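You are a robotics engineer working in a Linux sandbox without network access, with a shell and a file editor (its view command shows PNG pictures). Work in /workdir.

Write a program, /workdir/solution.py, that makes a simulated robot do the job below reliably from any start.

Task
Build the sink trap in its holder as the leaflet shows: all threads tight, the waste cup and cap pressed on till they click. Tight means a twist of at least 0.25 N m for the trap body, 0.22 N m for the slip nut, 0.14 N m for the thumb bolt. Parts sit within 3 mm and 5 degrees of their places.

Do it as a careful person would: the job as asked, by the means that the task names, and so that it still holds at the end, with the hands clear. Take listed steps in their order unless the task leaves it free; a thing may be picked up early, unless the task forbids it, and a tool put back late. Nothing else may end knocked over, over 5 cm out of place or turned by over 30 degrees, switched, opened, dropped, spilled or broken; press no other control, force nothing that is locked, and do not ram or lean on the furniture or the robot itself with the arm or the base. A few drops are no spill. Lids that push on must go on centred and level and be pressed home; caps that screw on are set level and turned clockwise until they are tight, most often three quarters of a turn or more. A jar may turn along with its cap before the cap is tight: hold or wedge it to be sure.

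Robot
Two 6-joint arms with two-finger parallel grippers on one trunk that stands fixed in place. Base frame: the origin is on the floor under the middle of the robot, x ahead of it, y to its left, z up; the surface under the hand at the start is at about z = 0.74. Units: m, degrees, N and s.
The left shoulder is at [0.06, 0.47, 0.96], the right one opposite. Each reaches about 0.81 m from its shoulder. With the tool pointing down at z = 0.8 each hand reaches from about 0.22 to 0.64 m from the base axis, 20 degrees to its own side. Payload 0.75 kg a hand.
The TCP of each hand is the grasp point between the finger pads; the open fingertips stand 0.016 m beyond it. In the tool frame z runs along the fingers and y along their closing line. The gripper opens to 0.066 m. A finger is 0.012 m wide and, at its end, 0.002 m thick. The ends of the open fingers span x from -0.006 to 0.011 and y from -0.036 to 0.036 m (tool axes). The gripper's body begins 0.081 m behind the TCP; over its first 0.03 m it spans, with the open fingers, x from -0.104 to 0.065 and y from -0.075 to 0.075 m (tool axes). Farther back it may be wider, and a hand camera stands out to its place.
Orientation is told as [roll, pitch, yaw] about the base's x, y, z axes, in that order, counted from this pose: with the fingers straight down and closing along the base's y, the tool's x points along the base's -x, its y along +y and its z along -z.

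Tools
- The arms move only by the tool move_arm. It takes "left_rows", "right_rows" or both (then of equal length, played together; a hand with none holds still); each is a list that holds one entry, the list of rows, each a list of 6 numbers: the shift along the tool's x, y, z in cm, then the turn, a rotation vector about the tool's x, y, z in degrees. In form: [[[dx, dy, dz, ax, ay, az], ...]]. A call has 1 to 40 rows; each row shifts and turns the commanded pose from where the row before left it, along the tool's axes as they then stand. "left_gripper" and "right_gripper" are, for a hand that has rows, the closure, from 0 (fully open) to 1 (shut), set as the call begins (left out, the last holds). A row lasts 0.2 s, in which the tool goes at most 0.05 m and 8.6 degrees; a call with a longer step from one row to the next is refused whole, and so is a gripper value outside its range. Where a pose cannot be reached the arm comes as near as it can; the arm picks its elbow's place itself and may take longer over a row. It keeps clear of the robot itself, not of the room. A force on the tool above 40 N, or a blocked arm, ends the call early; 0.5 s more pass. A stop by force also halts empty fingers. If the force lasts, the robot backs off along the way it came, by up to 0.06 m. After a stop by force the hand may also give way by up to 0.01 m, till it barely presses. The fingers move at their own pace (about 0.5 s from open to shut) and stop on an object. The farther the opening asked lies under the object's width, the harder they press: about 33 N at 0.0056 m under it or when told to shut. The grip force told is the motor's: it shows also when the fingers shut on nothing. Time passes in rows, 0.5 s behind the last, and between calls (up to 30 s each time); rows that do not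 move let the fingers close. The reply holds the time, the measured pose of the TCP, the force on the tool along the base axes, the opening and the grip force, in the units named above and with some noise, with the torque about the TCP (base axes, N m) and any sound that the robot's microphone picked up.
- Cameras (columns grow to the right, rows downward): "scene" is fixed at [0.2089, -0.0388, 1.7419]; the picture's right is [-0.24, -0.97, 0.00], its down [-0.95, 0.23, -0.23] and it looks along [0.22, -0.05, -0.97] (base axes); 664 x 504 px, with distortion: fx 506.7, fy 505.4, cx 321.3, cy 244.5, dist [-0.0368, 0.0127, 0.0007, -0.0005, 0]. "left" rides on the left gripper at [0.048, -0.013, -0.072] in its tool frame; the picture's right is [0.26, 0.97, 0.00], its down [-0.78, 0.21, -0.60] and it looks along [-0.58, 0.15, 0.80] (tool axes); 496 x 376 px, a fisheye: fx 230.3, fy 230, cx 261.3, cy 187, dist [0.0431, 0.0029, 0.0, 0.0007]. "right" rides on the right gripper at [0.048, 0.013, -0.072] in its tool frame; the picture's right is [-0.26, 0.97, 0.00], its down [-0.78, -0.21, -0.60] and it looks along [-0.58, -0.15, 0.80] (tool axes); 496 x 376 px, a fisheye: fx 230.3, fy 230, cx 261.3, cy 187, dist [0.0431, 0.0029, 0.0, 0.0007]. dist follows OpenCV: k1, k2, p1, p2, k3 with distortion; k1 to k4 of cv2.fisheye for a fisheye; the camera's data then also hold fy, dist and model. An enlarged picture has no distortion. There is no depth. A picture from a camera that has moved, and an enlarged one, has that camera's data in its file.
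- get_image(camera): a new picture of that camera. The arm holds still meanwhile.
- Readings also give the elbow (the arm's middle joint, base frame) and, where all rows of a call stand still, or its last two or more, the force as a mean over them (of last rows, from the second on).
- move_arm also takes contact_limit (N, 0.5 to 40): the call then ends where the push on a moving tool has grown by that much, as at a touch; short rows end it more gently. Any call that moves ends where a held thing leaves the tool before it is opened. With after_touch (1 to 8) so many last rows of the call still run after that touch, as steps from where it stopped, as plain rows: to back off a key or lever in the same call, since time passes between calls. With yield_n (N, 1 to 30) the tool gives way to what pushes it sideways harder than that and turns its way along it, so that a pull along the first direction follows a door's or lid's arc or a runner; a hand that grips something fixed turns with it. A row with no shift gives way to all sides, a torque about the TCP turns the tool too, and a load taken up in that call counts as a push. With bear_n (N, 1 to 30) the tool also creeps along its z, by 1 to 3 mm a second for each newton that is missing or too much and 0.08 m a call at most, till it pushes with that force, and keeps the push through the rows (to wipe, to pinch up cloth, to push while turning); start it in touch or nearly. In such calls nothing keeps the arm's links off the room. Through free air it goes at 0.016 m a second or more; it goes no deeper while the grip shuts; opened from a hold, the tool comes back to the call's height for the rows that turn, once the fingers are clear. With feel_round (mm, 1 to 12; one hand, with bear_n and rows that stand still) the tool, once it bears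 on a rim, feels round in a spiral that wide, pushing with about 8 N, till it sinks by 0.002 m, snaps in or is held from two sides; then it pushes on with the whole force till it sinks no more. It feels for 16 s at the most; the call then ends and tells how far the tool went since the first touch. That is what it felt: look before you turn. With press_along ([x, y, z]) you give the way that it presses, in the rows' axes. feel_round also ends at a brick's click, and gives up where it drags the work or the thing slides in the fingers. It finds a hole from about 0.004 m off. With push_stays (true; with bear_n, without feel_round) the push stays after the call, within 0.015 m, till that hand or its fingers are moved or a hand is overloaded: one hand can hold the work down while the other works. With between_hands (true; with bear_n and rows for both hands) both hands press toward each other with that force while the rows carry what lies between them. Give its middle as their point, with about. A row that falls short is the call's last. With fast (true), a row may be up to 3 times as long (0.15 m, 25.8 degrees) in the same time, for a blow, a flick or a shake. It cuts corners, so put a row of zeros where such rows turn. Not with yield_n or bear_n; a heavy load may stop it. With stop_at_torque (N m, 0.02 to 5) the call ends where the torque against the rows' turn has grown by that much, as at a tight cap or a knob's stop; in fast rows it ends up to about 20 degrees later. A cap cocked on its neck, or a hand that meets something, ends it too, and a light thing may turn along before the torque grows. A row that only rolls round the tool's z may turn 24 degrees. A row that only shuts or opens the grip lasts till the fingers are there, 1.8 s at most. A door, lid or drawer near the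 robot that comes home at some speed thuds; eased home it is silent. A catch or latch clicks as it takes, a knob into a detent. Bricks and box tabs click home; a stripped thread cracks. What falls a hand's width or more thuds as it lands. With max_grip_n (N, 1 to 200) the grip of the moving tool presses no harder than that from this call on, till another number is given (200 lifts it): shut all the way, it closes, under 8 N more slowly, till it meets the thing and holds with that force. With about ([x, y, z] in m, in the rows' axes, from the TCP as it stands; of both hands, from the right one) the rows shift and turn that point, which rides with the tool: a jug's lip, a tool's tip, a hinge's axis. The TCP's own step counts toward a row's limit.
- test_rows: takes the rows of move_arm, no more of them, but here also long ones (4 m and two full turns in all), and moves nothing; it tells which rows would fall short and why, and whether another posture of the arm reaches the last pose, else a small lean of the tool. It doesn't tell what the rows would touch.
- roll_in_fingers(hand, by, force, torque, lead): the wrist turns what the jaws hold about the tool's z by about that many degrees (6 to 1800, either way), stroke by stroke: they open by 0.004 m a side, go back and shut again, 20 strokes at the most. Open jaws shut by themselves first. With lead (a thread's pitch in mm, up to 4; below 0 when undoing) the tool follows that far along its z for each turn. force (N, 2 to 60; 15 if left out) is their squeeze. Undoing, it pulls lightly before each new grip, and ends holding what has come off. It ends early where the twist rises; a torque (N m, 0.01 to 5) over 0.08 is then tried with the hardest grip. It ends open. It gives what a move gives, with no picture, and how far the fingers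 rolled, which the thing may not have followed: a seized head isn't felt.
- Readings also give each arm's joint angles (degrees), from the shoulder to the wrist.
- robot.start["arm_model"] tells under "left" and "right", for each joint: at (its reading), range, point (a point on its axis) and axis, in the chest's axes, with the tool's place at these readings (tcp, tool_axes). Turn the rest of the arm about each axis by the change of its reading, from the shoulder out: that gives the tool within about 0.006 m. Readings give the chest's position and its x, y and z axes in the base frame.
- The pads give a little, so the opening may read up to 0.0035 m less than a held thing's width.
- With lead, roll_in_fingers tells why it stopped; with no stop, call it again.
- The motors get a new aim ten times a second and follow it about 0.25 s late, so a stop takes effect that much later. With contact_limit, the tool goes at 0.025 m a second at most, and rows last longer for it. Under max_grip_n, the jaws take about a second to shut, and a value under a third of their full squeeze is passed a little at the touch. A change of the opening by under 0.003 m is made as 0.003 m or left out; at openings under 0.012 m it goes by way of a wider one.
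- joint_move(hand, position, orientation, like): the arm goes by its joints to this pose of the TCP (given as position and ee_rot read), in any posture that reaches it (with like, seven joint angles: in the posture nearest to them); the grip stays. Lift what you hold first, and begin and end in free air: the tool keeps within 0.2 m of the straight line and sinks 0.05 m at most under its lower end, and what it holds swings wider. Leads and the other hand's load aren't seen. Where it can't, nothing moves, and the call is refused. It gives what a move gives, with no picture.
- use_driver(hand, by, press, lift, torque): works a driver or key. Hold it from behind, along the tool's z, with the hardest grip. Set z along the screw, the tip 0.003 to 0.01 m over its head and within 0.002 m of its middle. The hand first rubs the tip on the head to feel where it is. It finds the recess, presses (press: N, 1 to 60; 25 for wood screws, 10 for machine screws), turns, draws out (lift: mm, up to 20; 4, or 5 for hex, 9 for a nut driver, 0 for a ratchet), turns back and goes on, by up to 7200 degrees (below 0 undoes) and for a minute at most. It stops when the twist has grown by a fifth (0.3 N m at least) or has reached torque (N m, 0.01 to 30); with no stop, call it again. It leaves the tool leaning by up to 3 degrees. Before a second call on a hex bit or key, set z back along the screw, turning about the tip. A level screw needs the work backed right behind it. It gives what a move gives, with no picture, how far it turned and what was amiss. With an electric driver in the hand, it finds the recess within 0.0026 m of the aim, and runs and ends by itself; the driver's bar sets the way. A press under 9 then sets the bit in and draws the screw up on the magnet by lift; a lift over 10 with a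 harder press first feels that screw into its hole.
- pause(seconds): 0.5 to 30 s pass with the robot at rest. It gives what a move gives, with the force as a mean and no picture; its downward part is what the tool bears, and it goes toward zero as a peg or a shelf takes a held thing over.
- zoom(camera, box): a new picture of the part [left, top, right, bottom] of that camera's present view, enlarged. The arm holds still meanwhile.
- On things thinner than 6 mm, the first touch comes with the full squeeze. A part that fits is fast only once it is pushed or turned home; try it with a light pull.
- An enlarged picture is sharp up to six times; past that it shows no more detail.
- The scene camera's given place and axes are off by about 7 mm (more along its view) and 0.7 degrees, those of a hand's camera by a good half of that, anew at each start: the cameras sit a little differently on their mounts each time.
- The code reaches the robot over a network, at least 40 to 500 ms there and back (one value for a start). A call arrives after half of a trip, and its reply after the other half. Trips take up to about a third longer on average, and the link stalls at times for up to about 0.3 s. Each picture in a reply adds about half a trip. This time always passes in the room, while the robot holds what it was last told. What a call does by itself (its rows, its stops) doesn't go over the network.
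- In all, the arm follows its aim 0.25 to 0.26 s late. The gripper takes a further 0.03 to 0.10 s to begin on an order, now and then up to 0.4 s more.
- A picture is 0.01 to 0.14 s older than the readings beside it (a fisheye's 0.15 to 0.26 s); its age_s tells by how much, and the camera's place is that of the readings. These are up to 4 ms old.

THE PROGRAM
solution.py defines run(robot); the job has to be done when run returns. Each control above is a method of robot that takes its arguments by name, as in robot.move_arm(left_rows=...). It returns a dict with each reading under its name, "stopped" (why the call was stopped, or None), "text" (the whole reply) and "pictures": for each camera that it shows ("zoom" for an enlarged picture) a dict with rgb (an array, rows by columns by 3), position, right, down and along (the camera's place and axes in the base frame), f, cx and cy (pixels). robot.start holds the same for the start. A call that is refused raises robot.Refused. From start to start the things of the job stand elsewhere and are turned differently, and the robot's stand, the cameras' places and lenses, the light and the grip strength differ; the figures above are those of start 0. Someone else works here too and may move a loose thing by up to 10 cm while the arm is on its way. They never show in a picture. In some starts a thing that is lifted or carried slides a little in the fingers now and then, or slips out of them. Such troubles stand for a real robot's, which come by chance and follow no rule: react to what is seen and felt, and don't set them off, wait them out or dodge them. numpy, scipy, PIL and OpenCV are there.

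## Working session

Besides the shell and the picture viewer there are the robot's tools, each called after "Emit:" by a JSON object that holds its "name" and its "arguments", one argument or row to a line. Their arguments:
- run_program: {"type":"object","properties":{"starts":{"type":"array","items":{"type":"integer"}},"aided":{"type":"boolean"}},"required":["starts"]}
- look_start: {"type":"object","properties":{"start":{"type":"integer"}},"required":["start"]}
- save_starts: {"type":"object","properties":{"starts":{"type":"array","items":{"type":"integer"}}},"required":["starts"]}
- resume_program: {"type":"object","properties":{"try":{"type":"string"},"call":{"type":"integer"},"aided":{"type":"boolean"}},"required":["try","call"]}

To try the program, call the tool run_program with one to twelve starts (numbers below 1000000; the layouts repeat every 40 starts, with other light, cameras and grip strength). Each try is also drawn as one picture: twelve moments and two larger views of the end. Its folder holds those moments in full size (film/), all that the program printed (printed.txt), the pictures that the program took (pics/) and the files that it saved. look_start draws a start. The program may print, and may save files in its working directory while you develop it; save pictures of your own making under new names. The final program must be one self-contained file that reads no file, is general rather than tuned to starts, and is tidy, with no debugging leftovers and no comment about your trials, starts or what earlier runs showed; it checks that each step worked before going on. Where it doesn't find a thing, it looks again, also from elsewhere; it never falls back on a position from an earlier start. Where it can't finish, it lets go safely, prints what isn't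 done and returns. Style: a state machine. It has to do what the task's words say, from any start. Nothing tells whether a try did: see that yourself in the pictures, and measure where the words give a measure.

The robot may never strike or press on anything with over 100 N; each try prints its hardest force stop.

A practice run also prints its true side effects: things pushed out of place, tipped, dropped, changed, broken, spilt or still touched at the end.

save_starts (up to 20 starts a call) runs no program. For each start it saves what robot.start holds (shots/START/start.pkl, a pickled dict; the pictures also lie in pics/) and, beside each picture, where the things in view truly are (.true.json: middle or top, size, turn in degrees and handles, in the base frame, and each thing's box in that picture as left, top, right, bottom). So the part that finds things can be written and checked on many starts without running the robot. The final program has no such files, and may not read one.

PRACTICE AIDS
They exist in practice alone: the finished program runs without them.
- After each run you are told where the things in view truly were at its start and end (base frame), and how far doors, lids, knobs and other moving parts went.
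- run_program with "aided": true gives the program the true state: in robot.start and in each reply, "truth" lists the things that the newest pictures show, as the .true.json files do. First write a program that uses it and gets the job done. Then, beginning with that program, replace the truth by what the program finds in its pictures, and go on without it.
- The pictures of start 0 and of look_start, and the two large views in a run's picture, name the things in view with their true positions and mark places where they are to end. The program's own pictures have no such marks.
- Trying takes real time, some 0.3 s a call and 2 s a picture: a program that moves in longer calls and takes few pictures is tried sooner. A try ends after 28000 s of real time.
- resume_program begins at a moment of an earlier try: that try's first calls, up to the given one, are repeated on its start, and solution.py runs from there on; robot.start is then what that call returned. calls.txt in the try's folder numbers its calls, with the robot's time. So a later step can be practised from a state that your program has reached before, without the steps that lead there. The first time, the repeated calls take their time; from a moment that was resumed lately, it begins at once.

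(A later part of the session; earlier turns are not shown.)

```bash
cd /workdir; cat src/c_vision.py src/g_looking.py
```

```text
# ------------------------------------------------------------------------------------------ vision

RANDOM = np.random.default_rng(0)
EDGE_BINS = 8
SURE_FIT, GOOD_FIT, FAIR_FIT, POOR_FIT = 0.78, 0.66, 0.5, 0.35


class View:
    """A picture without distortion, and the pose of the camera that took it."""

    def __init__(self, rgb, focal, centre, pose):
        self.rgb = np.ascontiguousarray(rgb)
        self.focal, self.centre, self.pose = focal, np.array(centre, float), pose
        self.size = np.array(self.rgb.shape[1::-1])

    @classmethod
    def of(cls, picture):
        left, _, right = np.linalg.svd(np.array([picture[axis] for axis in ("right", "down", "along")]).T)
        pose = shift(*picture["position"])
        pose[:3, :3] = left @ right
        return cls(picture["rgb"], picture["f"], (picture["cx"], picture["cy"]), pose)

    @property
    def eye(self):
        return self.pose[:3, 3]

    @property
    def projection(self):
        """Turns a direction in the base frame into homogeneous pixels."""
        lens = np.array([[self.focal, 0, self.centre[0]], [0, self.focal, self.centre[1]], [0, 0, 1]])
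        return lens @ self.pose[:3, :3].T

    def pixels(self, points):
        """Where the points show; those behind the camera come to lie far outside the picture."""
        image = (points - self.eye) @ self.projection.T
        return np.where(image[..., 2:] > 5 * MM, image[..., :2] / np.maximum(image[..., 2:], 5 * MM), -1e4)

    def shows(self, pixels, border=5):
        return ((pixels > border) & (pixels < self.size - border)).all(-1)

    def on_level(self, pixels, z):
        rays = np.c_[pixels, np.ones(len(pixels))] @ inverse(self.projection).T
        return self.eye + rays * (z - self.eye[2]) / rays[:, 2:]

    def normals(self, points, tangents):
        along = unit(self.pixels(points + 0.1 * MM * tangents) - self.pixels(points))
        return np.c_[along[:, 1], -along[:, 0]]

    def motion(self, points, pivot):
        """How the points move in the picture for each component of a twist about the pivot."""
        axes = self.pose[:3, :3].T
        local = (points - self.eye) @ axes.T
        depth = np.maximum(local[:, 2, None, None], 5 * MM)
        slide = self.focal * (axes[:2] - local[:, :2, None] / depth * axes[2]) / depth
        return np.concatenate([np.cross((points - pivot)[:, None], slide), slide], 2)

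    @cached_property
    def colours(self):
        return self.rgb.astype(np.float32)

    def profiles(self, pixels, normals, offsets):
        """The colours along short lines across an edge, averaged along it."""
        lines = pixels[:, None] + offsets[:, None] * normals[:, None]
        along = normals[:, None, ::-1] * (-1, 1)
        return sum(cv2.remap(self.colours, (lines + step * along).astype(np.float32), None, cv2.INTER_CUBIC,
                             borderMode=cv2.BORDER_REPLICATE) for step in range(-2, 3)) / 5

    def edges_near(self, pixels, normals, reach):
        """Offsets and strengths of the four clearest edges within `reach` pixels along each normal."""
        offsets = np.arange(-reach - 1, reach + 1.01, 0.5)
        profiles = self.profiles(pixels, normals, offsets)
        slope = norm(profiles[:, 3:] - profiles[:, :-3]) / 1.5
        before, here, after = slope[:, :-2], slope[:, 1:-1], slope[:, 2:]
        strength = np.where((here > before) & (here >= after), here, 0)
        place = offsets[1:-4] + 0.75 + 0.25 * (before - after) / np.minimum(before - 2 * here + after, -1e-6)
        best = np.argsort(-strength, 1)[:, :4]
        return np.take_along_axis(place, best, 1), np.take_along_axis(strength, best, 1)

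    @cached_property
    def grain(self):
        """The strength of the edges that noise alone makes."""
        angles = circle(300)
        spots = RANDOM.uniform(0.2, 0.8, (300, 2)) * self.size
        return 1.5 * np.percentile(self.edges_near(spots, np.c_[np.cos(angles), np.sin(angles)], 3)[1][:, 0], 25)

    @cached_property
    def masks(self):
        """Which pixels may show a thing of each colour."""
        red, green, blue = np.log(cv2.GaussianBlur(self.colours, (0, 0), 1.0).transpose(2, 0, 1) + 6)
        bright = np.maximum(np.maximum(red, green), blue)
        masks = {"blue": blue - red > 0.3, "red": red - green > 0.6,
                 "gold": (green - blue > 0.5) & (red - green < 0.6),
                 "black": bright < np.percentile(bright[::8, ::8], 80) - 0.75}
        masks["pale"] = ~(masks["blue"] | masks["red"] | masks["gold"])
        return masks

    @cached_property
    def edge_map(self):
        """The edge pixels, and the direction across the edge at every pixel."""
        smooth = cv2.GaussianBlur(self.colours, (0, 0), 1.0)
        dx, dy = cv2.Sobel(smooth, cv2.CV_32F, 1, 0), cv2.Sobel(smooth, cv2.CV_32F, 0, 1)
        xx, yy, xy = (np.einsum("ijk,ijk->ij", a, b) for a, b in ((dx, dx), (dy, dy), (dx, dy)))
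        angle, strength = np.arctan2(2 * xy, xx - yy) / 2, np.sqrt(xx + yy)
        slopes = [(strength * component(angle)).astype(np.int16) for component in (np.cos, np.sin)]
        return cv2.Canny(*slopes, 20, 36, L2gradient=True) > 0, angle

    @cached_property
    def edge_distances(self):
        """For each of a few directions, how far every pixel is from an edge that runs that way."""
        edges, angle = self.edge_map
        maps = []
        for direction in circle(EDGE_BINS) / 2:
            free = np.ones(edges.shape, np.uint8)
            free[edges] = abs(np.cos(angle[edges] - direction)) < 0.94
            maps.append(np.minimum(cv2.distanceTransform(free, cv2.DIST_L2, 3) * 4, 255).astype(np.uint8))
        return np.array(maps)

    def index(self, pixels):
        """Places of pixels (points, 2, ...) in the flattened picture."""
        whole = np.rint(pixels).astype(np.int32)
        return whole[:, 1] * np.int32(self.size[0]) + whole[:, 0]

    def closeness(self, indices, normals, tolerance):
        """Over points (rows), the sum of: 1 on a matching edge, falling to 0 at `tolerance` pixels off."""
        bins = np.rint(np.arctan2(normals[:, 1], normals[:, 0]) / np.pi * EDGE_BINS).astype(np.int32) % EDGE_BINS
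        distances = self.edge_distances.take(indices + bins[:, None] * np.int32(self.size.prod()), mode="clip")
        limit = np.uint8(min(4 * tolerance, 255))
        return len(normals) - np.minimum(distances, limit).sum(0, np.int32) / limit


def hidden(points, eye, things):
    mask = np.zeros(len(points), bool)
    for thing in things:
        back = inverse(thing.pose)
        mask[~mask] = thing.shape.hides(apply(back, points[~mask]), apply(back, eye))
    return mask


def outline(view, things, blockers, spacing):
    """Points and tangents of the things' edges that show in the view, and the index of their owners."""
    found = []
    for index, thing in enumerate(things):
        points, tangents, labels = thing.shape.edges(apply(inverse(thing.pose), view.eye))
        points = apply(thing.pose, points)
        pixels = view.pixels(points)
        keep = np.flatnonzero(view.shows(pixels))
        cells = (pixels[keep] // spacing).astype(int) @ (1, 1000) + labels[keep] * 1000 ** 2
        keep = keep[np.unique(cells, return_index=True)[1]]
        found.append((points[keep], tangents[keep] @ thing.pose[:3, :3].T, np.full(len(keep), index)))
    points, tangents, owners = (np.concatenate(column) for column in zip(*found))
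    keep = ~hidden(points, view.eye, [*things, *blockers])
    return points[keep], tangents[keep], owners[keep]


@dataclass
class Freedom:
    """A way in which some things may be off together: by the twist root @ (unit normal) about the pivot."""
    things: list
    pivot: np.ndarray
    root: np.ndarray

    @classmethod
    def within(cls, things, frame, degrees, millimetres):
        """Standard deviations about and along the axes of a frame."""
        sigmas = np.r_[np.broadcast_to(degrees, 3) * DEG, np.broadcast_to(millimetres, 3) * MM]
        return cls(things, frame[:3, 3], np.kron(np.eye(2), frame[:3, :3]) * sigmas)


class Fit:
    """Lays the outlines of things on the edges of a view, moving them within their freedoms.

    Earlier freedoms carry the later ones along. The things keep their poses; see `placed`.
    """

    def __init__(self, view, things, blockers, freedoms):
        self.view, self.things, self.blockers, self.freedoms = view, things, blockers, freedoms
        self.state = np.zeros((len(freedoms), 6))
        self.spread = np.eye(self.state.size)
        self.owners, self.weights = np.zeros(0, int), np.zeros(0)

    def motion(self, thing, among=slice(None)):
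        motion = np.eye(4)
        for freedom, state in list(zip(self.freedoms, self.state))[among][::-1]:
            if thing in freedom.things:
                motion = twisted(motion, freedom.root @ state, freedom.pivot)
        return motion

    def placed(self, thing, among=slice(None)):
        return self.motion(thing, among) @ thing.pose

    def sample(self, spacing):
        """Picks the edge points that show at present; they are kept in their owners' own frames."""
        things, blockers = ([Thing(t.name, t.shape, self.placed(t)) for t in group]
                            for group in (self.things, self.blockers))
        points, tangents, self.owners = outline(self.view, things, blockers, spacing)
        back = inverse(np.array([thing.pose for thing in things]))[self.owners]
        self.samples = back @ np.stack([np.c_[points, np.ones(len(points))], np.c_[tangents, 0 * self.owners]], 2)

    def project(self):
        """Pixels and normals of the samples, and how they move with the state of each freedom."""
        poses = np.array([self.placed(thing) for thing in self.things])
        points, tangents = (poses[self.owners, :3] @ self.samples).transpose(2, 0, 1)
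        motions = []
        for k, freedom in enumerate(self.freedoms):
            pivot = apply(self.motion(freedom.things[0], slice(k + 1)), freedom.pivot)
            moved = np.array([thing in freedom.things for thing in self.things])[self.owners]
            motions.append(self.view.motion(points, pivot) @ freedom.root * moved[:, None, None])
        return self.view.pixels(points), self.view.normals(points, tangents), motions

    def hunt(self, k, rounds=7, spacing=11, scale=1.0):
        """A coarse random search over one freedom that narrows round by round."""
        for step in range(rounds):
            if step % 3 == 0:
                self.sample(spacing)
            pixels, normals, motions = self.project()
            moved = np.flatnonzero(motions[k].any((1, 2)))
            if len(moved) < 4 or scale * np.percentile(norm(motions[k][moved]), 90) < 1:
                return
            trials = RANDOM.standard_normal((1200, 6), np.float32) * np.float32(scale) * self.freedoms[k].root.any(0)
            trials[0] = 0
            motion = motions[k][moved].astype(np.float32)
            tolerance = max(2.5, 0.5 * scale * np.median(norm(motion)))
            spots = pixels[moved, :, None].astype(np.float32) + motion @ trials.T
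            score = self.view.closeness(self.view.index(spots), normals[moved], tolerance)
            self.state[k] += trials[np.argsort(norm(self.state[k] + trials) ** 2 / 2 - score)[:8]].mean(0)
            scale *= 0.65

    def refine(self, spacing=4):
        """Least squares on the nearby edges, each weighted by how clear and how near it is."""
        self.sample(spacing)
        self.weights = np.zeros(len(self.owners))
        if not len(self.owners):
            return self
        for reach, sigma in ((5, 2.0), (3, 1.0), (3, 0.6)):
            pixels, normals, motions = self.project()
            slopes = np.einsum("nk,nkj->nj", normals, np.concatenate(motions, 2))
            offsets, strength = self.view.edges_near(pixels, normals, reach)
            clear = np.maximum(strength - self.view.grain, 0) / (strength + 3)
            step, gain = np.zeros(self.state.size), 1 / (6 * sigma ** 2)
            for _ in range(6):
                match = clear * np.exp(-((offsets - (slopes @ step)[:, None]) / sigma) ** 2 / 2)
                match /= match.sum(1, keepdims=True) + 0.1
                self.weights = match.sum(1)
                self.spread = inverse(gain * (slopes.T * self.weights) @ slopes + np.eye(len(step)))
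                step = self.spread @ (gain * slopes.T @ (match * offsets).sum(1) - self.state.ravel())
            self.state += step.reshape(-1, 6)
        return self

    def quality(self, things=None):
        """The share of the (given) things' outlines that lies on edges; 0 if hardly any is in view."""
        chosen = np.array([things is None or thing in things for thing in self.things])[self.owners]
        return self.weights[chosen].sum() / max(chosen.sum(), 20)

    def evidence(self):
        """How much more of the outlines lies on edges than would by chance."""
        return (self.weights - POOR_FIT).sum()


def finger_mount(view, mount, width):
    """The hand camera's true pose in the tool frame, from the fingers' straight edges; None if unseen."""
    lines = [((-0.86, 0, 16), (-24.5, 6.56, -48), np.linspace(0.04, 0.6, 16), -1),
             ((8, 3.04, 16), (14.3, 13.36, -12), np.linspace(0.06, 0.8, 12), 1),
             ((8, 0, 16), (-0.86, 0, 16), np.linspace(0.25, 0.75, 3), -1)]
    points, tangents = [], []
    for side in (1, -1):
        for start, end, along, bright_side in lines:
            start, end = (np.array([start, end]) * MM + (0, width / 2, 0)) * (1, side, 1)
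            points += list(start + np.outer(along, end - start))
            tangents += [unit(end - start) * side * bright_side] * len(along)
    points, tangents = np.array(points), np.array(tangents)
    prior = np.diag(1 / np.r_[[0.3 * DEG] * 3, [4 * MM] * 3] ** 2)
    view.pose, total = mount, np.zeros(6)
    for reach in (40, 25, 15, 8, 4, 3):
        normals, offsets = view.normals(points, tangents), np.arange(-reach - 2, reach + 2.01, 0.25)
        light = np.log(np.maximum(view.profiles(view.pixels(points), normals, offsets).max(2), 0) + 30)
        rise = light[:, 12:] - light[:, :-12]
        found, seen = offsets[6:-6][rise.argmax(1)], rise.max(1) > 0.2
        slopes, step = -np.einsum("nk,nkj->nj", normals, view.motion(points, view.eye)), np.zeros(6)
        for _ in range(8):
            weighted = slopes.T * seen / (1 + ((found - slopes @ step) * 5 / reach) ** 2)
            step = np.linalg.solve(weighted @ slopes + prior, weighted @ found - prior @ total)
        view.pose, total = twisted(view.pose, step), total + step
    return view.pose if np.mean(seen & (abs(found) < 1)) > 0.7 else None




# ----------------------------------------------------------------------------- the hand's own view

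def look(view, arm, other_arm, world, focus=None, doubt=()):
    """Finds the hand camera against the board and all on it, and fits the focus within its doubt.

    Gives the fit, which tells how well each thing showed.
    """
    world.straighten()
    slopes, camera_doubt = arm.camera_doubt()
    standing = [world.holder, *world.trap]
    loose = [thing for thing in world.loose.values() if thing is focus or view.shows(view.pixels(thing.pose[:3, 3]))]
    things = [world.board, *standing, *loose]
    blockers = [arm.gripper(), other_arm.gripper()] + ([arm.carried()] if arm.load else [])
    freedoms = [Freedom(things, view.eye, np.linalg.cholesky(camera_doubt)),
                Freedom.within(standing, world.holder.pose, (0, 0, 0.3), (0.5, 0.5, 0))]
    for swaying, play in ((world.trap, 0.7), (world.trap[3:], 0.2)):
        if swaying:
            freedoms.append(Freedom.within(swaying, swaying[0].pose, (0.4, 0.4, 2), (play, play, 0.3)))
    freedoms += [part_freedoms(thing, 3, 2.5)[0] for thing in loose if thing is not focus]
    if focus:
        freedoms += part_freedoms(focus, *doubt)

    def fits():
        for scale in (1.0, 1.0, 1.6, 2.5):
            fit = Fit(view, things, blockers, freedoms)
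            fit.hunt(0, scale=scale)
            if focus:
                fit.hunt(len(freedoms) - 2, rounds=5, spacing=8, scale=scale)
            yield fit.refine()

    fit = best_fit(fits(), GOOD_FIT, lambda one: (one.quality() + one.quality([focus] if focus else None)) / 2)
    if max(fit.quality(), fit.quality([thing for thing in things if thing is not focus])) < FAIR_FIT:
        if len(fit.owners) < 60 and not focus:
            return fit
        arm.lose_bearings()
        raise Setback(f"the {arm.side} hand's camera does not see what it should")
    root = freedoms[0].root
    camera = inverse(fit.motion(world.board)) @ view.pose
    arm.correct(camera, root @ fit.spread[:6, :6] @ root.T, slopes, camera_doubt)
    view.pose = arm.tool @ arm.mount
    found = [focus] if fit.quality([focus]) > FAIR_FIT else []
    for thing, pose in [(thing, fit.placed(thing, slice(1, None))) for thing in standing + found]:
        thing.pose = pose
    for thing in found:
        thing.pose = best_rival(view, thing, blockers + [other for other in standing + loose if other is not thing])
    arm.has_bearings = True
    return fit


def best_rival(view, thing, blockers):
    """The thing's pose, or a rival of it that fits clearly better."""
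    guesses = [Thing(thing.name, thing.shape, pose) for pose in (thing.pose, *PARTS[thing.name].rivals(thing.pose))]
    fits = [Fit(view, [guess], blockers, part_freedoms(guess, 1, 0.7)).refine() for guess in guesses]
    best = np.argmax([fit.evidence() - 0.5 * k - 3 * (k > 0) for k, fit in enumerate(fits)])
    return fits[best].placed(guesses[best]) if best else thing.pose


def fit_load(view, arm, world):
    """Finds how the part sits in the fingers, in which it may have slid or swung. Gives the fit's quality."""
    carried, blockers = arm.carried(), [arm.gripper(), *world.trap]
    spin = part_freedoms(carried, 0, 0)[1]

    def fits():
        for scale in (1, 2, 2, 4, 4):
            play = Freedom.within([carried], arm.tool @ shift(*PAD), (2, 4 * scale, 2), (1.5 * scale, 1, 1.5 * scale))
            fit = Fit(view, [carried], blockers, [play, spin])
            fit.hunt(0, rounds=4 + scale, spacing=7)
            yield fit.refine()

    def rating(fit):
        return fit.quality() - 0.005 * norm((fit.placed(carried) - carried.pose)[:3, 3]) / MM

    fit = best_fit(fits(), SURE_FIT, rating)
    if fit.quality() > FAIR_FIT:
        arm.load.pose = inverse(arm.tool) @ fit.placed(carried)
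    return fit.quality()
```

```bash
cd /workdir; cat src/d_arm.py
```

```text
# -------------------------------------------------------------------------------------------- arms

FULL_OPENING = 0.066
JOINT_STIFFNESS = np.array([145, 190, 270, 30, 130, 15])  # N m per radian of lag behind the aim
# Each joint lags behind its aim by: a bias, a share of its gravity torque, and friction the way it moves.
LAG_GUESS = DEG * np.array([(0, 0, 0.14), (-0.4, -0.125, 1.02), (-0.15, 0, 0.38),
                            (-0.05, -0.3, 0.17), (-0.1, -0.1, 0.14), (0, 0, 0.12)])
LAG_DOUBT = DEG * np.array([(0.15, 0, 0.02), (0.3, 0.03, 0.05), (0.2, 0.03, 0.04),
                            (0.2, 0.3, 0.03), (0.2, 0.2, 0.03), (0.2, 0, 0.03)])
LAG_NOISE = DEG * np.array([0.08, 0.13, 0.2, 0.25, 0.15, 0.3])
# The hand is off from its readings by: joint offsets, a twist of the whole scene, and a local rest.
SCENE_PIVOT = np.array([0.5, -0.05, BOARD_TOP])
OFFSET_DOUBT = np.r_[DEG * np.array([1, 1.5, 2, 3, 2.5, 2.5]), DEG * np.array([0.1, 0.1, 0.6]),
                     MM * np.array([10, 10, 2]), [0.4 * DEG] * 3, [1.5 * MM] * 3]
HAND_BOX = (70, 0, 450, 260)
FINGER_BOX = (130, 80, 390, 300)


class Link:
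    """The calls to the robot, with its newest readings and the sounds that it reported."""

    def __init__(self, robot):
        self.robot, self.readings, self.sounds = robot, robot.start, []

    def call(self, control, **arguments):
        try:
            reply = getattr(self.robot, control)(**arguments)
        except self.robot.Refused as refusal:
            raise Setback(f"{control} was refused: {refusal}") from None
        if "left_position" in reply:
            self.readings = reply
        self.sounds += [line for line in reply["text"].splitlines() if line.startswith("heard")]
        return reply

    def zoom(self, camera, box):
        return View.of(self.call("zoom", camera=camera, box=[float(edge) for edge in box])["pictures"]["zoom"])


class Arm:
    """One soft arm. It learns how far its joints lag, and from pictures where its hand truly is."""

    def __init__(self, link, side):
        self.link, self.side = link, side
        self.aim = self.joints
        self.lag_model = LAG_GUESS.copy()
        self.lag_spread = np.array([np.diag(doubt ** 2) for doubt in LAG_DOUBT])
        self.offsets = np.zeros(18)
        self.offset_spread = np.diag(OFFSET_DOUBT ** 2)
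        self.last_seen_at = self.joints
        self.mount = inverse(self.told_pose) @ View.of(link.robot.start["pictures"][side]).pose
        self.calibrated = self.has_bearings = False
        self.load = None  # the Thing in the hand, with its pose in the tool frame

    # What the readings say

    def reading(self, name):
        return self.link.readings[f"{self.side}_{name}"]

    @property
    def width(self):
        return self.reading("width")

    @property
    def told_pose(self):
        roll, pitch, yaw = np.radians(self.reading("ee_rot"))
        return shift(*self.reading("position")) @ rz(yaw) @ ry(pitch) @ rx(roll) @ POINTING_DOWN

    @property
    def joints(self):
        """The joint readings, with the digits that rounding took restored from the told pose."""
        coarse = np.radians(np.delete(self.reading("joint angles"), 2)) * JOINT_SIGNS[self.side]
        rest = np.nan_to_num(wrap(backward(self.side, self.told_pose) - coarse))
        return coarse + np.clip(rest, -0.06 * DEG, 0.06 * DEG)

    @property
    def twist_felt(self):
        """The torque on the hand about the upright through its pad."""
        arm = self.told_pose[:3, :3] @ PAD
        return (self.reading("ft_torque") - np.cross(arm, self.reading("ft_force")))[2]

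    # Where the hand truly is

    def corrections(self):
        """The joint offsets, the turn and the shift that the true tool has beyond them."""
        joints, scene, local = self.offsets.reshape(3, 6)
        return joints, twisted(np.eye(4), scene, SCENE_PIVOT), twisted(np.eye(4), local * (1, 1, 1, 0, 0, 0)), local[3:]

    def tool_at(self, readings):
        """The tool's true poses at these joint readings."""
        joints, scene, turn, move = self.corrections()
        poses = forward(self.side, readings + joints)
        poses[..., :3, :3] = turn[:3, :3] @ poses[..., :3, :3]
        poses[..., :3, 3] += move
        return scene @ poses

    @property
    def tool(self):
        return self.tool_at(self.joints)

    @property
    def pad(self):
        return apply(self.tool, PAD)

    def solve(self, tools):
        """The joint readings at which the tool truly has these poses."""
        joints, scene, turn, move = self.corrections()
        poses = inverse(scene) @ tools
        poses[..., :3, :3] = turn[:3, :3].T @ poses[..., :3, :3]
        poses[..., :3, 3] -= move
        return backward(self.side, poses) - joints

    def camera_doubt(self):
        """How the camera's pose hangs on the offsets, whose spread grows with the way since the last look."""
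        way = abs(self.joints - self.last_seen_at)
        self.last_seen_at = self.joints
        drift = np.r_[(0.006 * way) ** 2, np.zeros(6), OFFSET_DOUBT[12:] ** 2 * min(1.0, 0.05 + way.sum() / 2)]
        self.offset_spread += np.diag(drift)
        eye = (self.tool @ self.mount)[:3, 3]
        slopes = np.c_[jacobian(self.side, self.joints + self.offsets[:6], eye),
                       lever(eye - SCENE_PIVOT), lever(eye - self.tool[:3, 3])]
        return slopes, slopes @ self.offset_spread @ slopes.T

    def correct(self, camera, spread, slopes, doubt):
        """Kalman update with the camera pose that a picture gave and the spread that it left."""
        gain = self.offset_spread @ slopes.T @ inverse(doubt)
        self.offsets += gain @ twist_between(self.tool @ self.mount, camera)
        self.offset_spread -= gain @ (doubt - spread) @ gain.T
        self.offsets[12:] += twist_between(self.tool, camera @ inverse(self.mount))

    def lose_bearings(self):
        self.offset_spread += np.diag(OFFSET_DOUBT ** 2) / 4
        self.has_bearings = False

    def calibrate(self):
        """Finds out how the camera sits on the hand, by the open fingers in its picture."""
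        mount = finger_mount(self.link.zoom(self.side, FINGER_BOX), self.mount, self.width)
        if mount is not None:
            self.mount, self.calibrated = mount, True

    def picture(self):
        view = self.link.zoom(self.side, HAND_BOX)
        view.pose = self.tool @ self.mount
        return view

    def gripper(self):
        return Thing("gripper", gripper_shape(self.width), self.tool)

    def carried(self):
        return Thing(self.load.name, self.load.shape, self.tool @ self.load.pose)

    def balls(self, joints, width, loaded=False):
        """Centres and radii of the balls that stand in for the arm at these joint readings."""
        riding = hand_balls(width)
        if loaded and self.load:
            skin = apply(self.load.pose, self.load.shape.skin[::5])
            riding = np.vstack([riding, np.c_[skin, np.zeros(len(skin))]])
        links = link_balls(self.side, joints)
        centres = np.concatenate([apply(self.tool_at(joints), riding[:, :3]), links], -2)
        return centres, np.r_[riding[:, 3], np.full(links.shape[-2], LINK_RADIUS)]

    def body(self, joints=None):
        return Thing("arm", Balls(*self.balls(self.joints if joints is None else joints, self.width)), np.eye(4))

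    # Motion

    def lag_terms(self, joints, ways):
        return np.stack(np.broadcast_arrays(1.0, gravity_torques(self.side, joints), ways), -1)

    def aim_for(self, joints, ways=0.0):
        """What to command so that the joints come to these angles, moving the given ways."""
        return joints + (self.lag_terms(joints, ways) * self.lag_model).sum(-1)

    def learn_lag(self, terms, lag, usable):
        for j in np.flatnonzero(usable):
            spread = self.lag_spread[j]
            variance = terms[j] @ spread @ terms[j] + LAG_NOISE[j] ** 2
            gain, limit = spread @ terms[j] / variance, 2 * np.sqrt(variance)
            self.lag_model[j] += gain * np.clip(lag[j] - terms[j] @ self.lag_model[j], -limit, limit)
            spread -= np.outer(gain, terms[j] @ spread)

    def jump(self, joints):
        """Goes by the robot's own joint move, after which its commanded pose is known again."""
        aim = self.aim_for(joints)
        pose = forward(self.side, aim)
        turn = pose @ POINTING_DOWN
        angles = np.arctan2(turn[2, 1], turn[2, 2]), -np.arcsin(turn[2, 0]), np.arctan2(turn[1, 0], turn[0, 0])
        self.aim = self.aim_for(self.joints)
        reply = self.link.call(
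            "joint_move", hand=self.side, position=pose[:3, 3].tolist(), orientation=np.degrees(angles).tolist(),
            like=np.insert(np.degrees(aim * JOINT_SIGNS[self.side]), 2, 0).tolist())
        if reply["stopped"]:
            self.aim = self.aim_for(self.joints)
            raise Setback(f"the {self.side} arm was stopped: {reply['stopped']}")
        self.aim = aim

    def rows_through(self, aims):
        poses = forward(self.side, np.vstack([self.aim, aims]))
        steps = inverse(poses[:-1]) @ poses[1:]
        return np.array([twist_between(np.eye(4), step) for step in steps])[:, (3, 4, 5, 0, 1, 2)] * np.repeat(
            (100, 1 / DEG), 3)

    def send(self, aims, opening=None, force=None):
        """Commands joint aims, one row each unless a step is too long. Opening and force set the grip."""
        rows = self.rows_through(aims)
        counts = np.ceil(np.maximum(norm(rows[:, :3]) / 4.6, norm(rows[:, 3:]) / 8.25) + 1e-6).astype(int)
        knots = np.vstack([self.aim, aims])
        aims = np.vstack([np.linspace(a, b, count + 1)[1:] for a, b, count in zip(knots, knots[1:], counts)])
        options = {} if opening is None else {f"{self.side}_gripper": float(np.clip(1 - opening / FULL_OPENING, 0, 1))}
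        if force is not None:
            options["max_grip_n"] = force
        for first in range(0, len(aims), 40):
            batch = aims[first:first + 40]
            options[f"{self.side}_rows"] = [self.rows_through(batch).round(5).tolist()]
            reply = self.link.call("move_arm", **options)
            self.aim = batch[-1]
            if reply["stopped"] or "out of reach" in reply["text"]:
                self.jump(self.joints)
                raise Setback(f"the {self.side} arm was stopped: {reply['stopped'] or 'out of reach'}")

    def follow(self, path, free=True, wrench=None, **grip):
        """Runs along a joint path. A free move teaches the lag; a wrench is kept up all the way."""
        start = self.joints
        steps = np.diff(path, axis=0, prepend=start[None])
        if not (np.isfinite(path).all() and path[:, 4].min() > 9 * DEG and abs(steps).max() < 45 * DEG
                and abs(path[:, (3, 5)]).max() < 173 * DEG):
            raise Setback(f"the {self.side} arm cannot follow its path")
        ways, end = np.clip(steps / (0.05 * DEG), -1, 1), path[-1]
        aims = self.aim_for(path, ways)
        if wrench is None:
            self.send([*aims, aims[-1], aims[-1], self.aim_for(end)], **grip)
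        else:
            aims += [self.give_for(joints, wrench) for joints in path]
            self.send([*aims, aims[-1]], **grip)
        self.lag_spread[:, 0, 0] += (0.01 * DEG) ** 2 + (0.003 * (end - start)) ** 2
        if free and wrench is None:
            one_way = np.cumprod(steps[::-1] * ways[-1] > 0, 0)
            moved = (((self.joints - start) * ways[-1] > 0.03 * DEG) | (abs(end - self.joints) > 0.1 * DEG)
                     | (abs((steps[::-1] * one_way).sum(0)) > DEG))
            self.learn_lag(self.lag_terms(end, ways[-1]), aims[-1] - self.joints, moved & (abs(ways[-1]) == 1))

    def give_for(self, joints, wrench):
        """How much farther to aim so that the pad exerts this torque and force."""
        return jacobian(self.side, joints, apply(forward(self.side, joints), PAD)).T @ wrench / JOINT_STIFFNESS

    def travel(self, stops, **grip):
        """Goes in straight joint lines through the stops, easing in and out."""
        stops = np.vstack([self.joints, stops])
        marks = np.r_[0, np.cumsum(abs(np.diff(stops, axis=0)).max(1) + 1e-6)]
        count = int(marks[-1] / (5 * DEG)) + 3
        along = marks[-1] * (1 - np.cos(np.pi * np.arange(1, count + 1) / count)) / 2
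        along = np.union1d(along, marks[1:-1])
        self.follow(np.array([np.interp(along, marks, angles) for angles in stops.T]).T, **grip)

    def glide(self, goal, step=8 * MM, **options):
        """Moves the tool in a straight line."""
        start = self.tool
        twist = twist_between(start, goal)
        count = int(max(norm(twist[3:]) / step, norm(twist[:3]) / (4 * DEG))) + 1
        self.follow(self.solve(np.array([twisted(start, twist * (k + 1) / count) for k in range(count)])), **options)

    def miss(self, goal):
        """How far the pad or the load's foot is off; height counts half, and a turn counts at a finger's length."""
        point = self.load.pose[:3, 3] if self.load else PAD
        offset = apply(self.tool, point) - apply(goal, point)
        return max(norm(offset * (1, 1, 0.5)), norm(twist_between(self.tool, goal)[:3]) * 0.06)

    def settle(self, goal, tolerance, tries=5, **options):
        """Repeats a move until the sticking joints have come close enough."""
        for _ in range(tries):
            if self.miss(goal) < tolerance:
                break
            self.glide(goal, **options)

    def squeeze(self, opening, force=200, rows=4):
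        self.send([self.aim] * rows, opening=opening, force=force)

    def push_down(self, force, rows=3):
        """Presses straight down with about this force and keeps pressing."""
        aim = self.aim_for(self.joints) + self.give_for(self.joints, np.r_[0, 0, 0, -force * UP])
        self.send([*np.linspace(self.aim, aim, 4)[1:], *[aim] * rows])

    def let_go(self, opening):
        """Takes the push off and opens the fingers."""
        self.send([self.aim_for(self.joints)] * 3, opening=opening, force=200)
```

```bash
cd /workdir; cat src/h_planning.py
```

```text
# ---------------------------------------------------------------------------------------- planning

STAND_OFF = 62 * MM
STEEPEST = 72 * DEG  # the most that a hand leans when it picks or places
LEEWAY = 3 * MM  # by which a part may sit deeper in the fingers than planned
STAGING_COST = 6.0  # of putting a part down to take it anew, in units of strain
OUTLET_TO_THE_FRONT = np.pi + 6 * DEG  # how the trap body starts on its thread to end as the leaflet shows


@dataclass
class Pick:
    """How to take a part, and where to put it down first if it cannot go straight into the trap."""
    arm: Arm
    grip: Grip
    pose: np.ndarray  # of the part, among those that look alike
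    tool: np.ndarray
    rest: np.ndarray
    cost: float


@dataclass
class Sweep:
    """How a hand holds a part in the trap, and over which headings it can turn it clockwise."""
    arm: Arm
    pitch: float
    flip: float
    start: float
    span: float
    cost: float


@cache
def grasps(part, grip):
    """The tool's poses in the part's frame, without those that differ only by the part's symmetry."""
    headings = circle(24)[:24 // part.sides] if part.sides else [0.0]
    return np.array([grip.tool(heading, pitch * DEG, flip)
                     for heading, pitch, flip in product(headings, grip.pitches, (0, np.pi))])


class Planner:
    """Chooses arms, grasps and paths by what they cost in strain and in closeness to other things."""

    def __init__(self, world, arms):
        self.world, self.arms = world, arms

    def crowding(self, centres, radii, near=(), others=(), margin=5 * MM):
        """The cost of coming close to things, infinite at a touch. Fingers may come near some of them."""
        ground = self.world.ground_level(centres.reshape(-1, 3)).reshape(centres.shape[:-1])
        close = np.minimum(centres[..., 2] - radii - ground, clearance(centres, radii, near))
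        apart = clearance(centres, radii, [*self.world.obstacles(but=near), *others], 4 * margin + 20 * MM)
        room = (np.minimum(apart, close + 5 * MM) / (margin + 0.4 * radii)).min(-1)
        touch = (np.minimum(apart, close) < 0.3 * radii - 0.5 * MM).any(-1)
        return np.where(touch, np.inf, 6 * np.maximum(1 - room, 0) ** 2)

    def costs(self, arm, tools, stand_offs, width, near=(), others=(), steepest=STEEPEST, margin=5 * MM):
        """The cost of bringing the tool to each pose from its stand-off; infinite where that cannot be."""
        pitch = np.pi - tilt_of(tools)
        costs, upright = np.full(pitch.shape, np.inf), pitch < steepest
        joints, before = arm.solve(tools[upright]), arm.solve(stand_offs[upright])
        effort = strain(joints) + strain(before) / 2 + ((pitch[upright] / steepest - 0.45) / 0.36) ** 2
        usable = (effort < 20) & (abs(joints - before).max(-1) < 60 * DEG)
        effort[usable] += self.crowding(*arm.balls(joints[usable], width), near, others, margin)
        usable &= effort < 20
        effort[usable] += self.crowding(*arm.balls(before[usable], width), (), others, margin + 12 * MM) / 2
        costs[upright] = np.where(usable, effort, np.inf)
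        return costs

    # Taking parts and bringing them in

    def resting_costs(self, arm, part, pose, tools, width):
        """For tool poses that hold the part where it rests outside the trap."""
        near = [Thing(part.name, part.shape, pose), *self.world.trap]
        return self.costs(arm, tools, backed(tools, STAND_OFF), width, near)

    def entering_costs(self, arm, part, held, width, leeway=0.0):
        """The part's spins on the trap's axis, and the cost of each with each way (columns) to hold it."""
        spins = circle(4) if part.sides == 4 else circle(24) + OUTLET_TO_THE_FRONT
        tools = (self.world.axis() @ shift(z=part.entry * MM + leeway) @ rz(spins))[:, None] @ held
        near = [*self.world.trap, Thing(part.name, part.shape, shift(z=-1))]
        costs = self.costs(arm, tools, raised(tools, (part.mouth + 30 - part.entry) * MM), width, near)
        costs += 1.5 * (tools[..., 2, 0] > 0)  # a camera on the high side sees little under the part
        if part.turns:
            costs = 0.6 * costs + 0.2 * (np.roll(costs, 1, 0) + np.roll(costs, 2, 0))
        if part.sides == 1:
            costs[1:] += STAGING_COST + 3
        return spins, costs

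    def rests(self, part):
        """Poses in which the part can be put down, on a few level spots with room around them."""
        spots = apply(self.world.board.pose, np.c_[grid(np.arange(-6, 3), np.arange(-12, 13)) * 0.03, np.zeros(225)])
        size = norm(np.subtract(*part.shape.bounds)) / 2
        around = np.vstack([rim(radius, 0, count=24)[0] for radius in np.linspace(0, size + 8 * MM, 6)])
        levels = self.world.ground_level((spots[:, None] + around).reshape(-1, 3)).reshape(len(spots), -1)
        spots[:, 2] = levels[:, 0]
        others = self.world.obstacles(but=[part])
        room = np.minimum(*(clearance(spots + height * UP, 0, others, 0.1) for height in (5 * MM, 40 * MM)))
        merit = np.where((np.ptp(levels, axis=1) < MM) & (room > size + 15 * MM), room - 0.15 * abs(spots[:, 1]), -1)
        turns = list(rz(circle(4 if part.sides == 1 else 1))) if part.stands else []
        for roll in part.lying:
            turns += list(rz(circle(8)[:4 if part.reversible else 8]) @ ry(np.pi / 2) @ rz(roll * DEG))
        turns, rests = grounded(part, turns), []
        while merit.max() > -1 and len(rests) < 7 * len(turns):
            spot = spots[merit.argmax()]
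            rests += list(shift(*spot) @ turns)
            merit[norm(spots - spot) < 0.13] = -1
        return rests

    def put_down(self, arm, part, wanted):
        """Where the arm can let go of its load: in the wanted rest, else in any, else a little above one."""
        def cheapest(rest):
            poses = part.alike(rest)
            costs = self.resting_costs(arm, part, rest, poses @ inverse(arm.load.pose), arm.width + 16 * MM)
            return costs.min(), poses[costs.argmin()]

        choices = [] if wanted is None else list(product([[wanted]], (0, LEEWAY)))
        for rests, height in choices + list(product([self.rests(part)], LEEWAY * np.array([0, 1, 3, 7]))):
            cost, pose = min([(np.inf, None)] + [cheapest(raised(rest, height)) for rest in rests], key=itemgetter(0))
            if np.isfinite(cost):
                return pose
        raise Setback("there is no place to put it down")

    def cost_of(self, part, pick, tool):
        """What a pick costs with the tool in this pose, now that the part has been seen from nearby."""
        pose = self.world.loose[part.name].pose
        cost = self.resting_costs(pick.arm, part, pose, tool[None], pick.grip.opening)[0]
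        if pick.rest is None:
            cost += self.entering_costs(pick.arm, part, inverse(pose) @ tool[None], pick.grip.width * MM)[1].min()
        return cost

    def pick(self, part, restlessness=0.0, stagings=0):
        """The cheapest way to take a loose part and get it into the trap; restlessness varies the choice."""
        hands = list(product(self.arms, part.grips))
        ways = [(arm, grip, held) for arm, grip in hands for held in grasps(part, grip)]

        def holding(pose):
            return np.hstack([self.resting_costs(arm, part, pose, part.alike(pose)[:, None] @ grasps(part, grip),
                                                 grip.opening) for arm, grip in hands])

        pose = self.world.loose[part.name].pose
        taking = holding(pose)
        taking += restlessness * RANDOM.random(taking.shape)
        ahead = np.hstack([self.entering_costs(arm, part, grasps(part, grip), grip.width * MM)[1].min(0)
                           for arm, grip in hands])
        detour, next_rests = STAGING_COST * (1 + stagings), [None] * len(ways)
        rests = self.rests(part) if (taking + ahead).min() > detour + 1 else []
        resting = np.array([holding(rest).min(0) for rest in rests])
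        for _ in range(2 if rests else 0):
            staged = detour + resting + (resting + ahead).min(1)[:, None]
            for way in np.flatnonzero(staged.min(0) < ahead):
                ahead[way], next_rests[way] = staged[:, way].min(), rests[staged[:, way].argmin()]
        alike, way = np.unravel_index(np.argmin(taking + ahead), taking.shape)
        if not np.isfinite(taking[alike, way] + ahead[way]):
            raise Setback("no hand can take it from where it lies")
        arm, grip, held = ways[way]
        turned = part.alike(pose)[alike]
        return Pick(arm, grip, spun_like(turned, pose), turned @ held, next_rests[way], taking[alike, way] + ahead[way])

    # Turning parts

    def sweep(self, arm, part, others=()):
        """The best pitch and range of headings for turning a part that is in the trap."""
        grip, sweeps = part.grips[0], []
        headings = circle(72)
        for pitch, flip in product(np.array(FROM_THE_TOP[:6]) * DEG, (0, np.pi)):
            tools = self.world.axis() @ shift(z=part.seat * MM) @ grip.tool(headings, pitch, flip)
            costs = self.costs(arm, tools, backed(tools, STAND_OFF), grip.opening, self.world.trap, others)
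            for steps in range(6, 25, 2):
                windows = np.array([np.roll(costs, step) for step in range(steps + 1)])
                total = (windows.max(0) + windows.mean(0)) / 2 + 3 * 24 / steps + 1.5 * (flip > 0)
                sweeps.append(Sweep(arm, pitch, flip, headings[total.argmin()], steps * 5 * DEG, total.min()))
        return min(sweeps, key=lambda sweep: sweep.cost)

    def steadying(self, part):
        """For turning a part with one hand while the other holds the waste cup: sweep, helper, helper's grasp."""
        cup = PARTS["waste cup"]
        held = cup.grips[1].tool(circle(36)[:, None], np.array([52, 60, 68, 80, 90]) * DEG).reshape(-1, 4, 4)
        held = shift(z=cup.seat * MM) @ np.vstack([held, held @ shift(*PAD) @ rz(np.pi) @ shift(*-PAD)])
        tools, plans = self.world.axis() @ held, []
        for arm, helper in permutations(self.arms):
            costs = self.costs(helper, tools, backed(tools, STAND_OFF), FULL_OPENING, self.world.trap,
                               steepest=150 * DEG)
            for k in np.argsort(costs)[:12:2]:
                if np.isfinite(costs[k]):
                    sweep = self.sweep(arm, part, [helper.body(helper.solve(tools[k]))])
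                    plans.append((costs[k] + sweep.cost, sweep, helper, held[k]))
        if not any(np.isfinite(plan[0]) for plan in plans):
            raise Setback("there is no room for both hands at the trap")
        return min(plans, key=itemgetter(0))[1:]

    # Getting about

    def viewpoint(self, point, distances, arms):
        """The arm and the tool pose from which a point is seen most easily."""
        aimed = shift(*point) @ hand_pose(circle(24)[:, None], np.array([8, 20, 32, 44]) * DEG)
        tools = np.vstack([backed(aimed, distance).reshape(-1, 4, 4) for distance in distances])
        costs = np.array([self.costs(arm, tools, tools, FULL_OPENING, margin=40 * MM) for arm in arms])
        costs += 8 * norm(tools[:, :3, 3] - point)
        if not np.isfinite(costs.min()):
            raise Setback("no hand can get a look at the place")
        which, best = np.unravel_index(costs.argmin(), costs.shape)
        return arms[which], tools[best]

    def way_out(self, arm):
        """Where the hand goes to get clear of the work: back along its fingers or else up; with a load, up."""
        lowest = apply(arm.carried().pose, arm.load.shape.skin)[:, 2].min() if arm.load else arm.pad[2]
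        lifted = raised(arm.tool, max(self.world.top_near(arm.pad) + 30 * MM - lowest, 10 * MM))
        ways = np.array([lifted] if arm.load else [backed(arm.tool, STAND_OFF), lifted, backed(arm.tool, 30 * MM)])
        others = [other.body() for other in self.arms if other is not arm]
        joints = arm.solve(ways)
        costs = np.minimum(strain(joints), 30) + np.where(np.isfinite(joints).all(1), 6 * np.arange(len(ways)), np.inf)
        costs += np.minimum(self.crowding(*arm.balls(np.nan_to_num(joints), arm.width), (), others), 60)
        return ways[costs.argmin()]

    def route(self, arm, goal):
        """Joint postures that lead the arm and its load clear of everything to the goal."""
        if not np.isfinite(goal).all():
            raise Setback(f"the {arm.side} arm cannot reach so far")
        others = [other.body() for other in self.arms if other is not arm]
        ends = [arm.joints, goal]
        vias = [arm.solve(raised(arm.tool_at(end), height)) for end in ends for height in (0.05, 0.12, 0.22)]
        vias += [np.r_[end[0], np.array([-20, 100, 0, 70, 0]) * DEG] for end in ends]
        stops = ends + [via for via in vias if np.isfinite(strain(via))]

        def length(start, end):
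            return norm((stops[end] - stops[start]) * (1, 1, 1, 0.4, 0.4, 0.4)) + 0.1

        @cache
        def risk(start, end):
            path = np.linspace(stops[start], stops[end], 2 + int(length(start, end) / (2.5 * DEG)))[1:]
            margin = (22 if arm.has_bearings else 45) * MM
            return self.crowding(*arm.balls(path, arm.width, loaded=True), (), others, margin).sum() / 4

        def total(measure, path):
            return sum(map(measure, path, path[1:]))

        paths = [(0, *between, 1) for count in range(4) for between in permutations(range(2, len(stops)), count)]
        least, best = np.inf, None
        for path in sorted(paths, key=partial(total, length)):
            if total(length, path) < least and total(length, path) + total(risk, path) < least:
                least, best = total(length, path) + total(risk, path), path
        if best is None:
            raise Setback(f"the {arm.side} arm finds no free way")
        return [stops[stop] for stop in best[1:]]


def parking(arm, eye):
    """The arm's resting posture beside the board, and the one that hides least from the scene camera."""
    inward = -np.sign(SHOULDERS[arm.side][1])
    postures = [backward(arm.side, shift(0.40, -0.52 * inward, 1.02) @ hand_pose(0.0, 10 * DEG))]
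    postures += [np.array([waist * inward, -25, 115, 0, 90, 0]) * DEG for waist in (0, -60, 80)]
    rays = unit(np.c_[grid(np.linspace(0.26, 0.66, 9), np.linspace(-0.48, 0.36, 18)), np.full(162, BOARD_TOP)] - eye)
    centres, radii = arm.balls(np.array(postures), FULL_OPENING)
    covered = (norm(np.cross((centres - eye)[:, :, None], rays)) < radii[:, None] + 10 * MM).any(1).sum(1)
    return postures[0], postures[np.argmin(covered + np.arange(len(postures)) * 1.5)]
```

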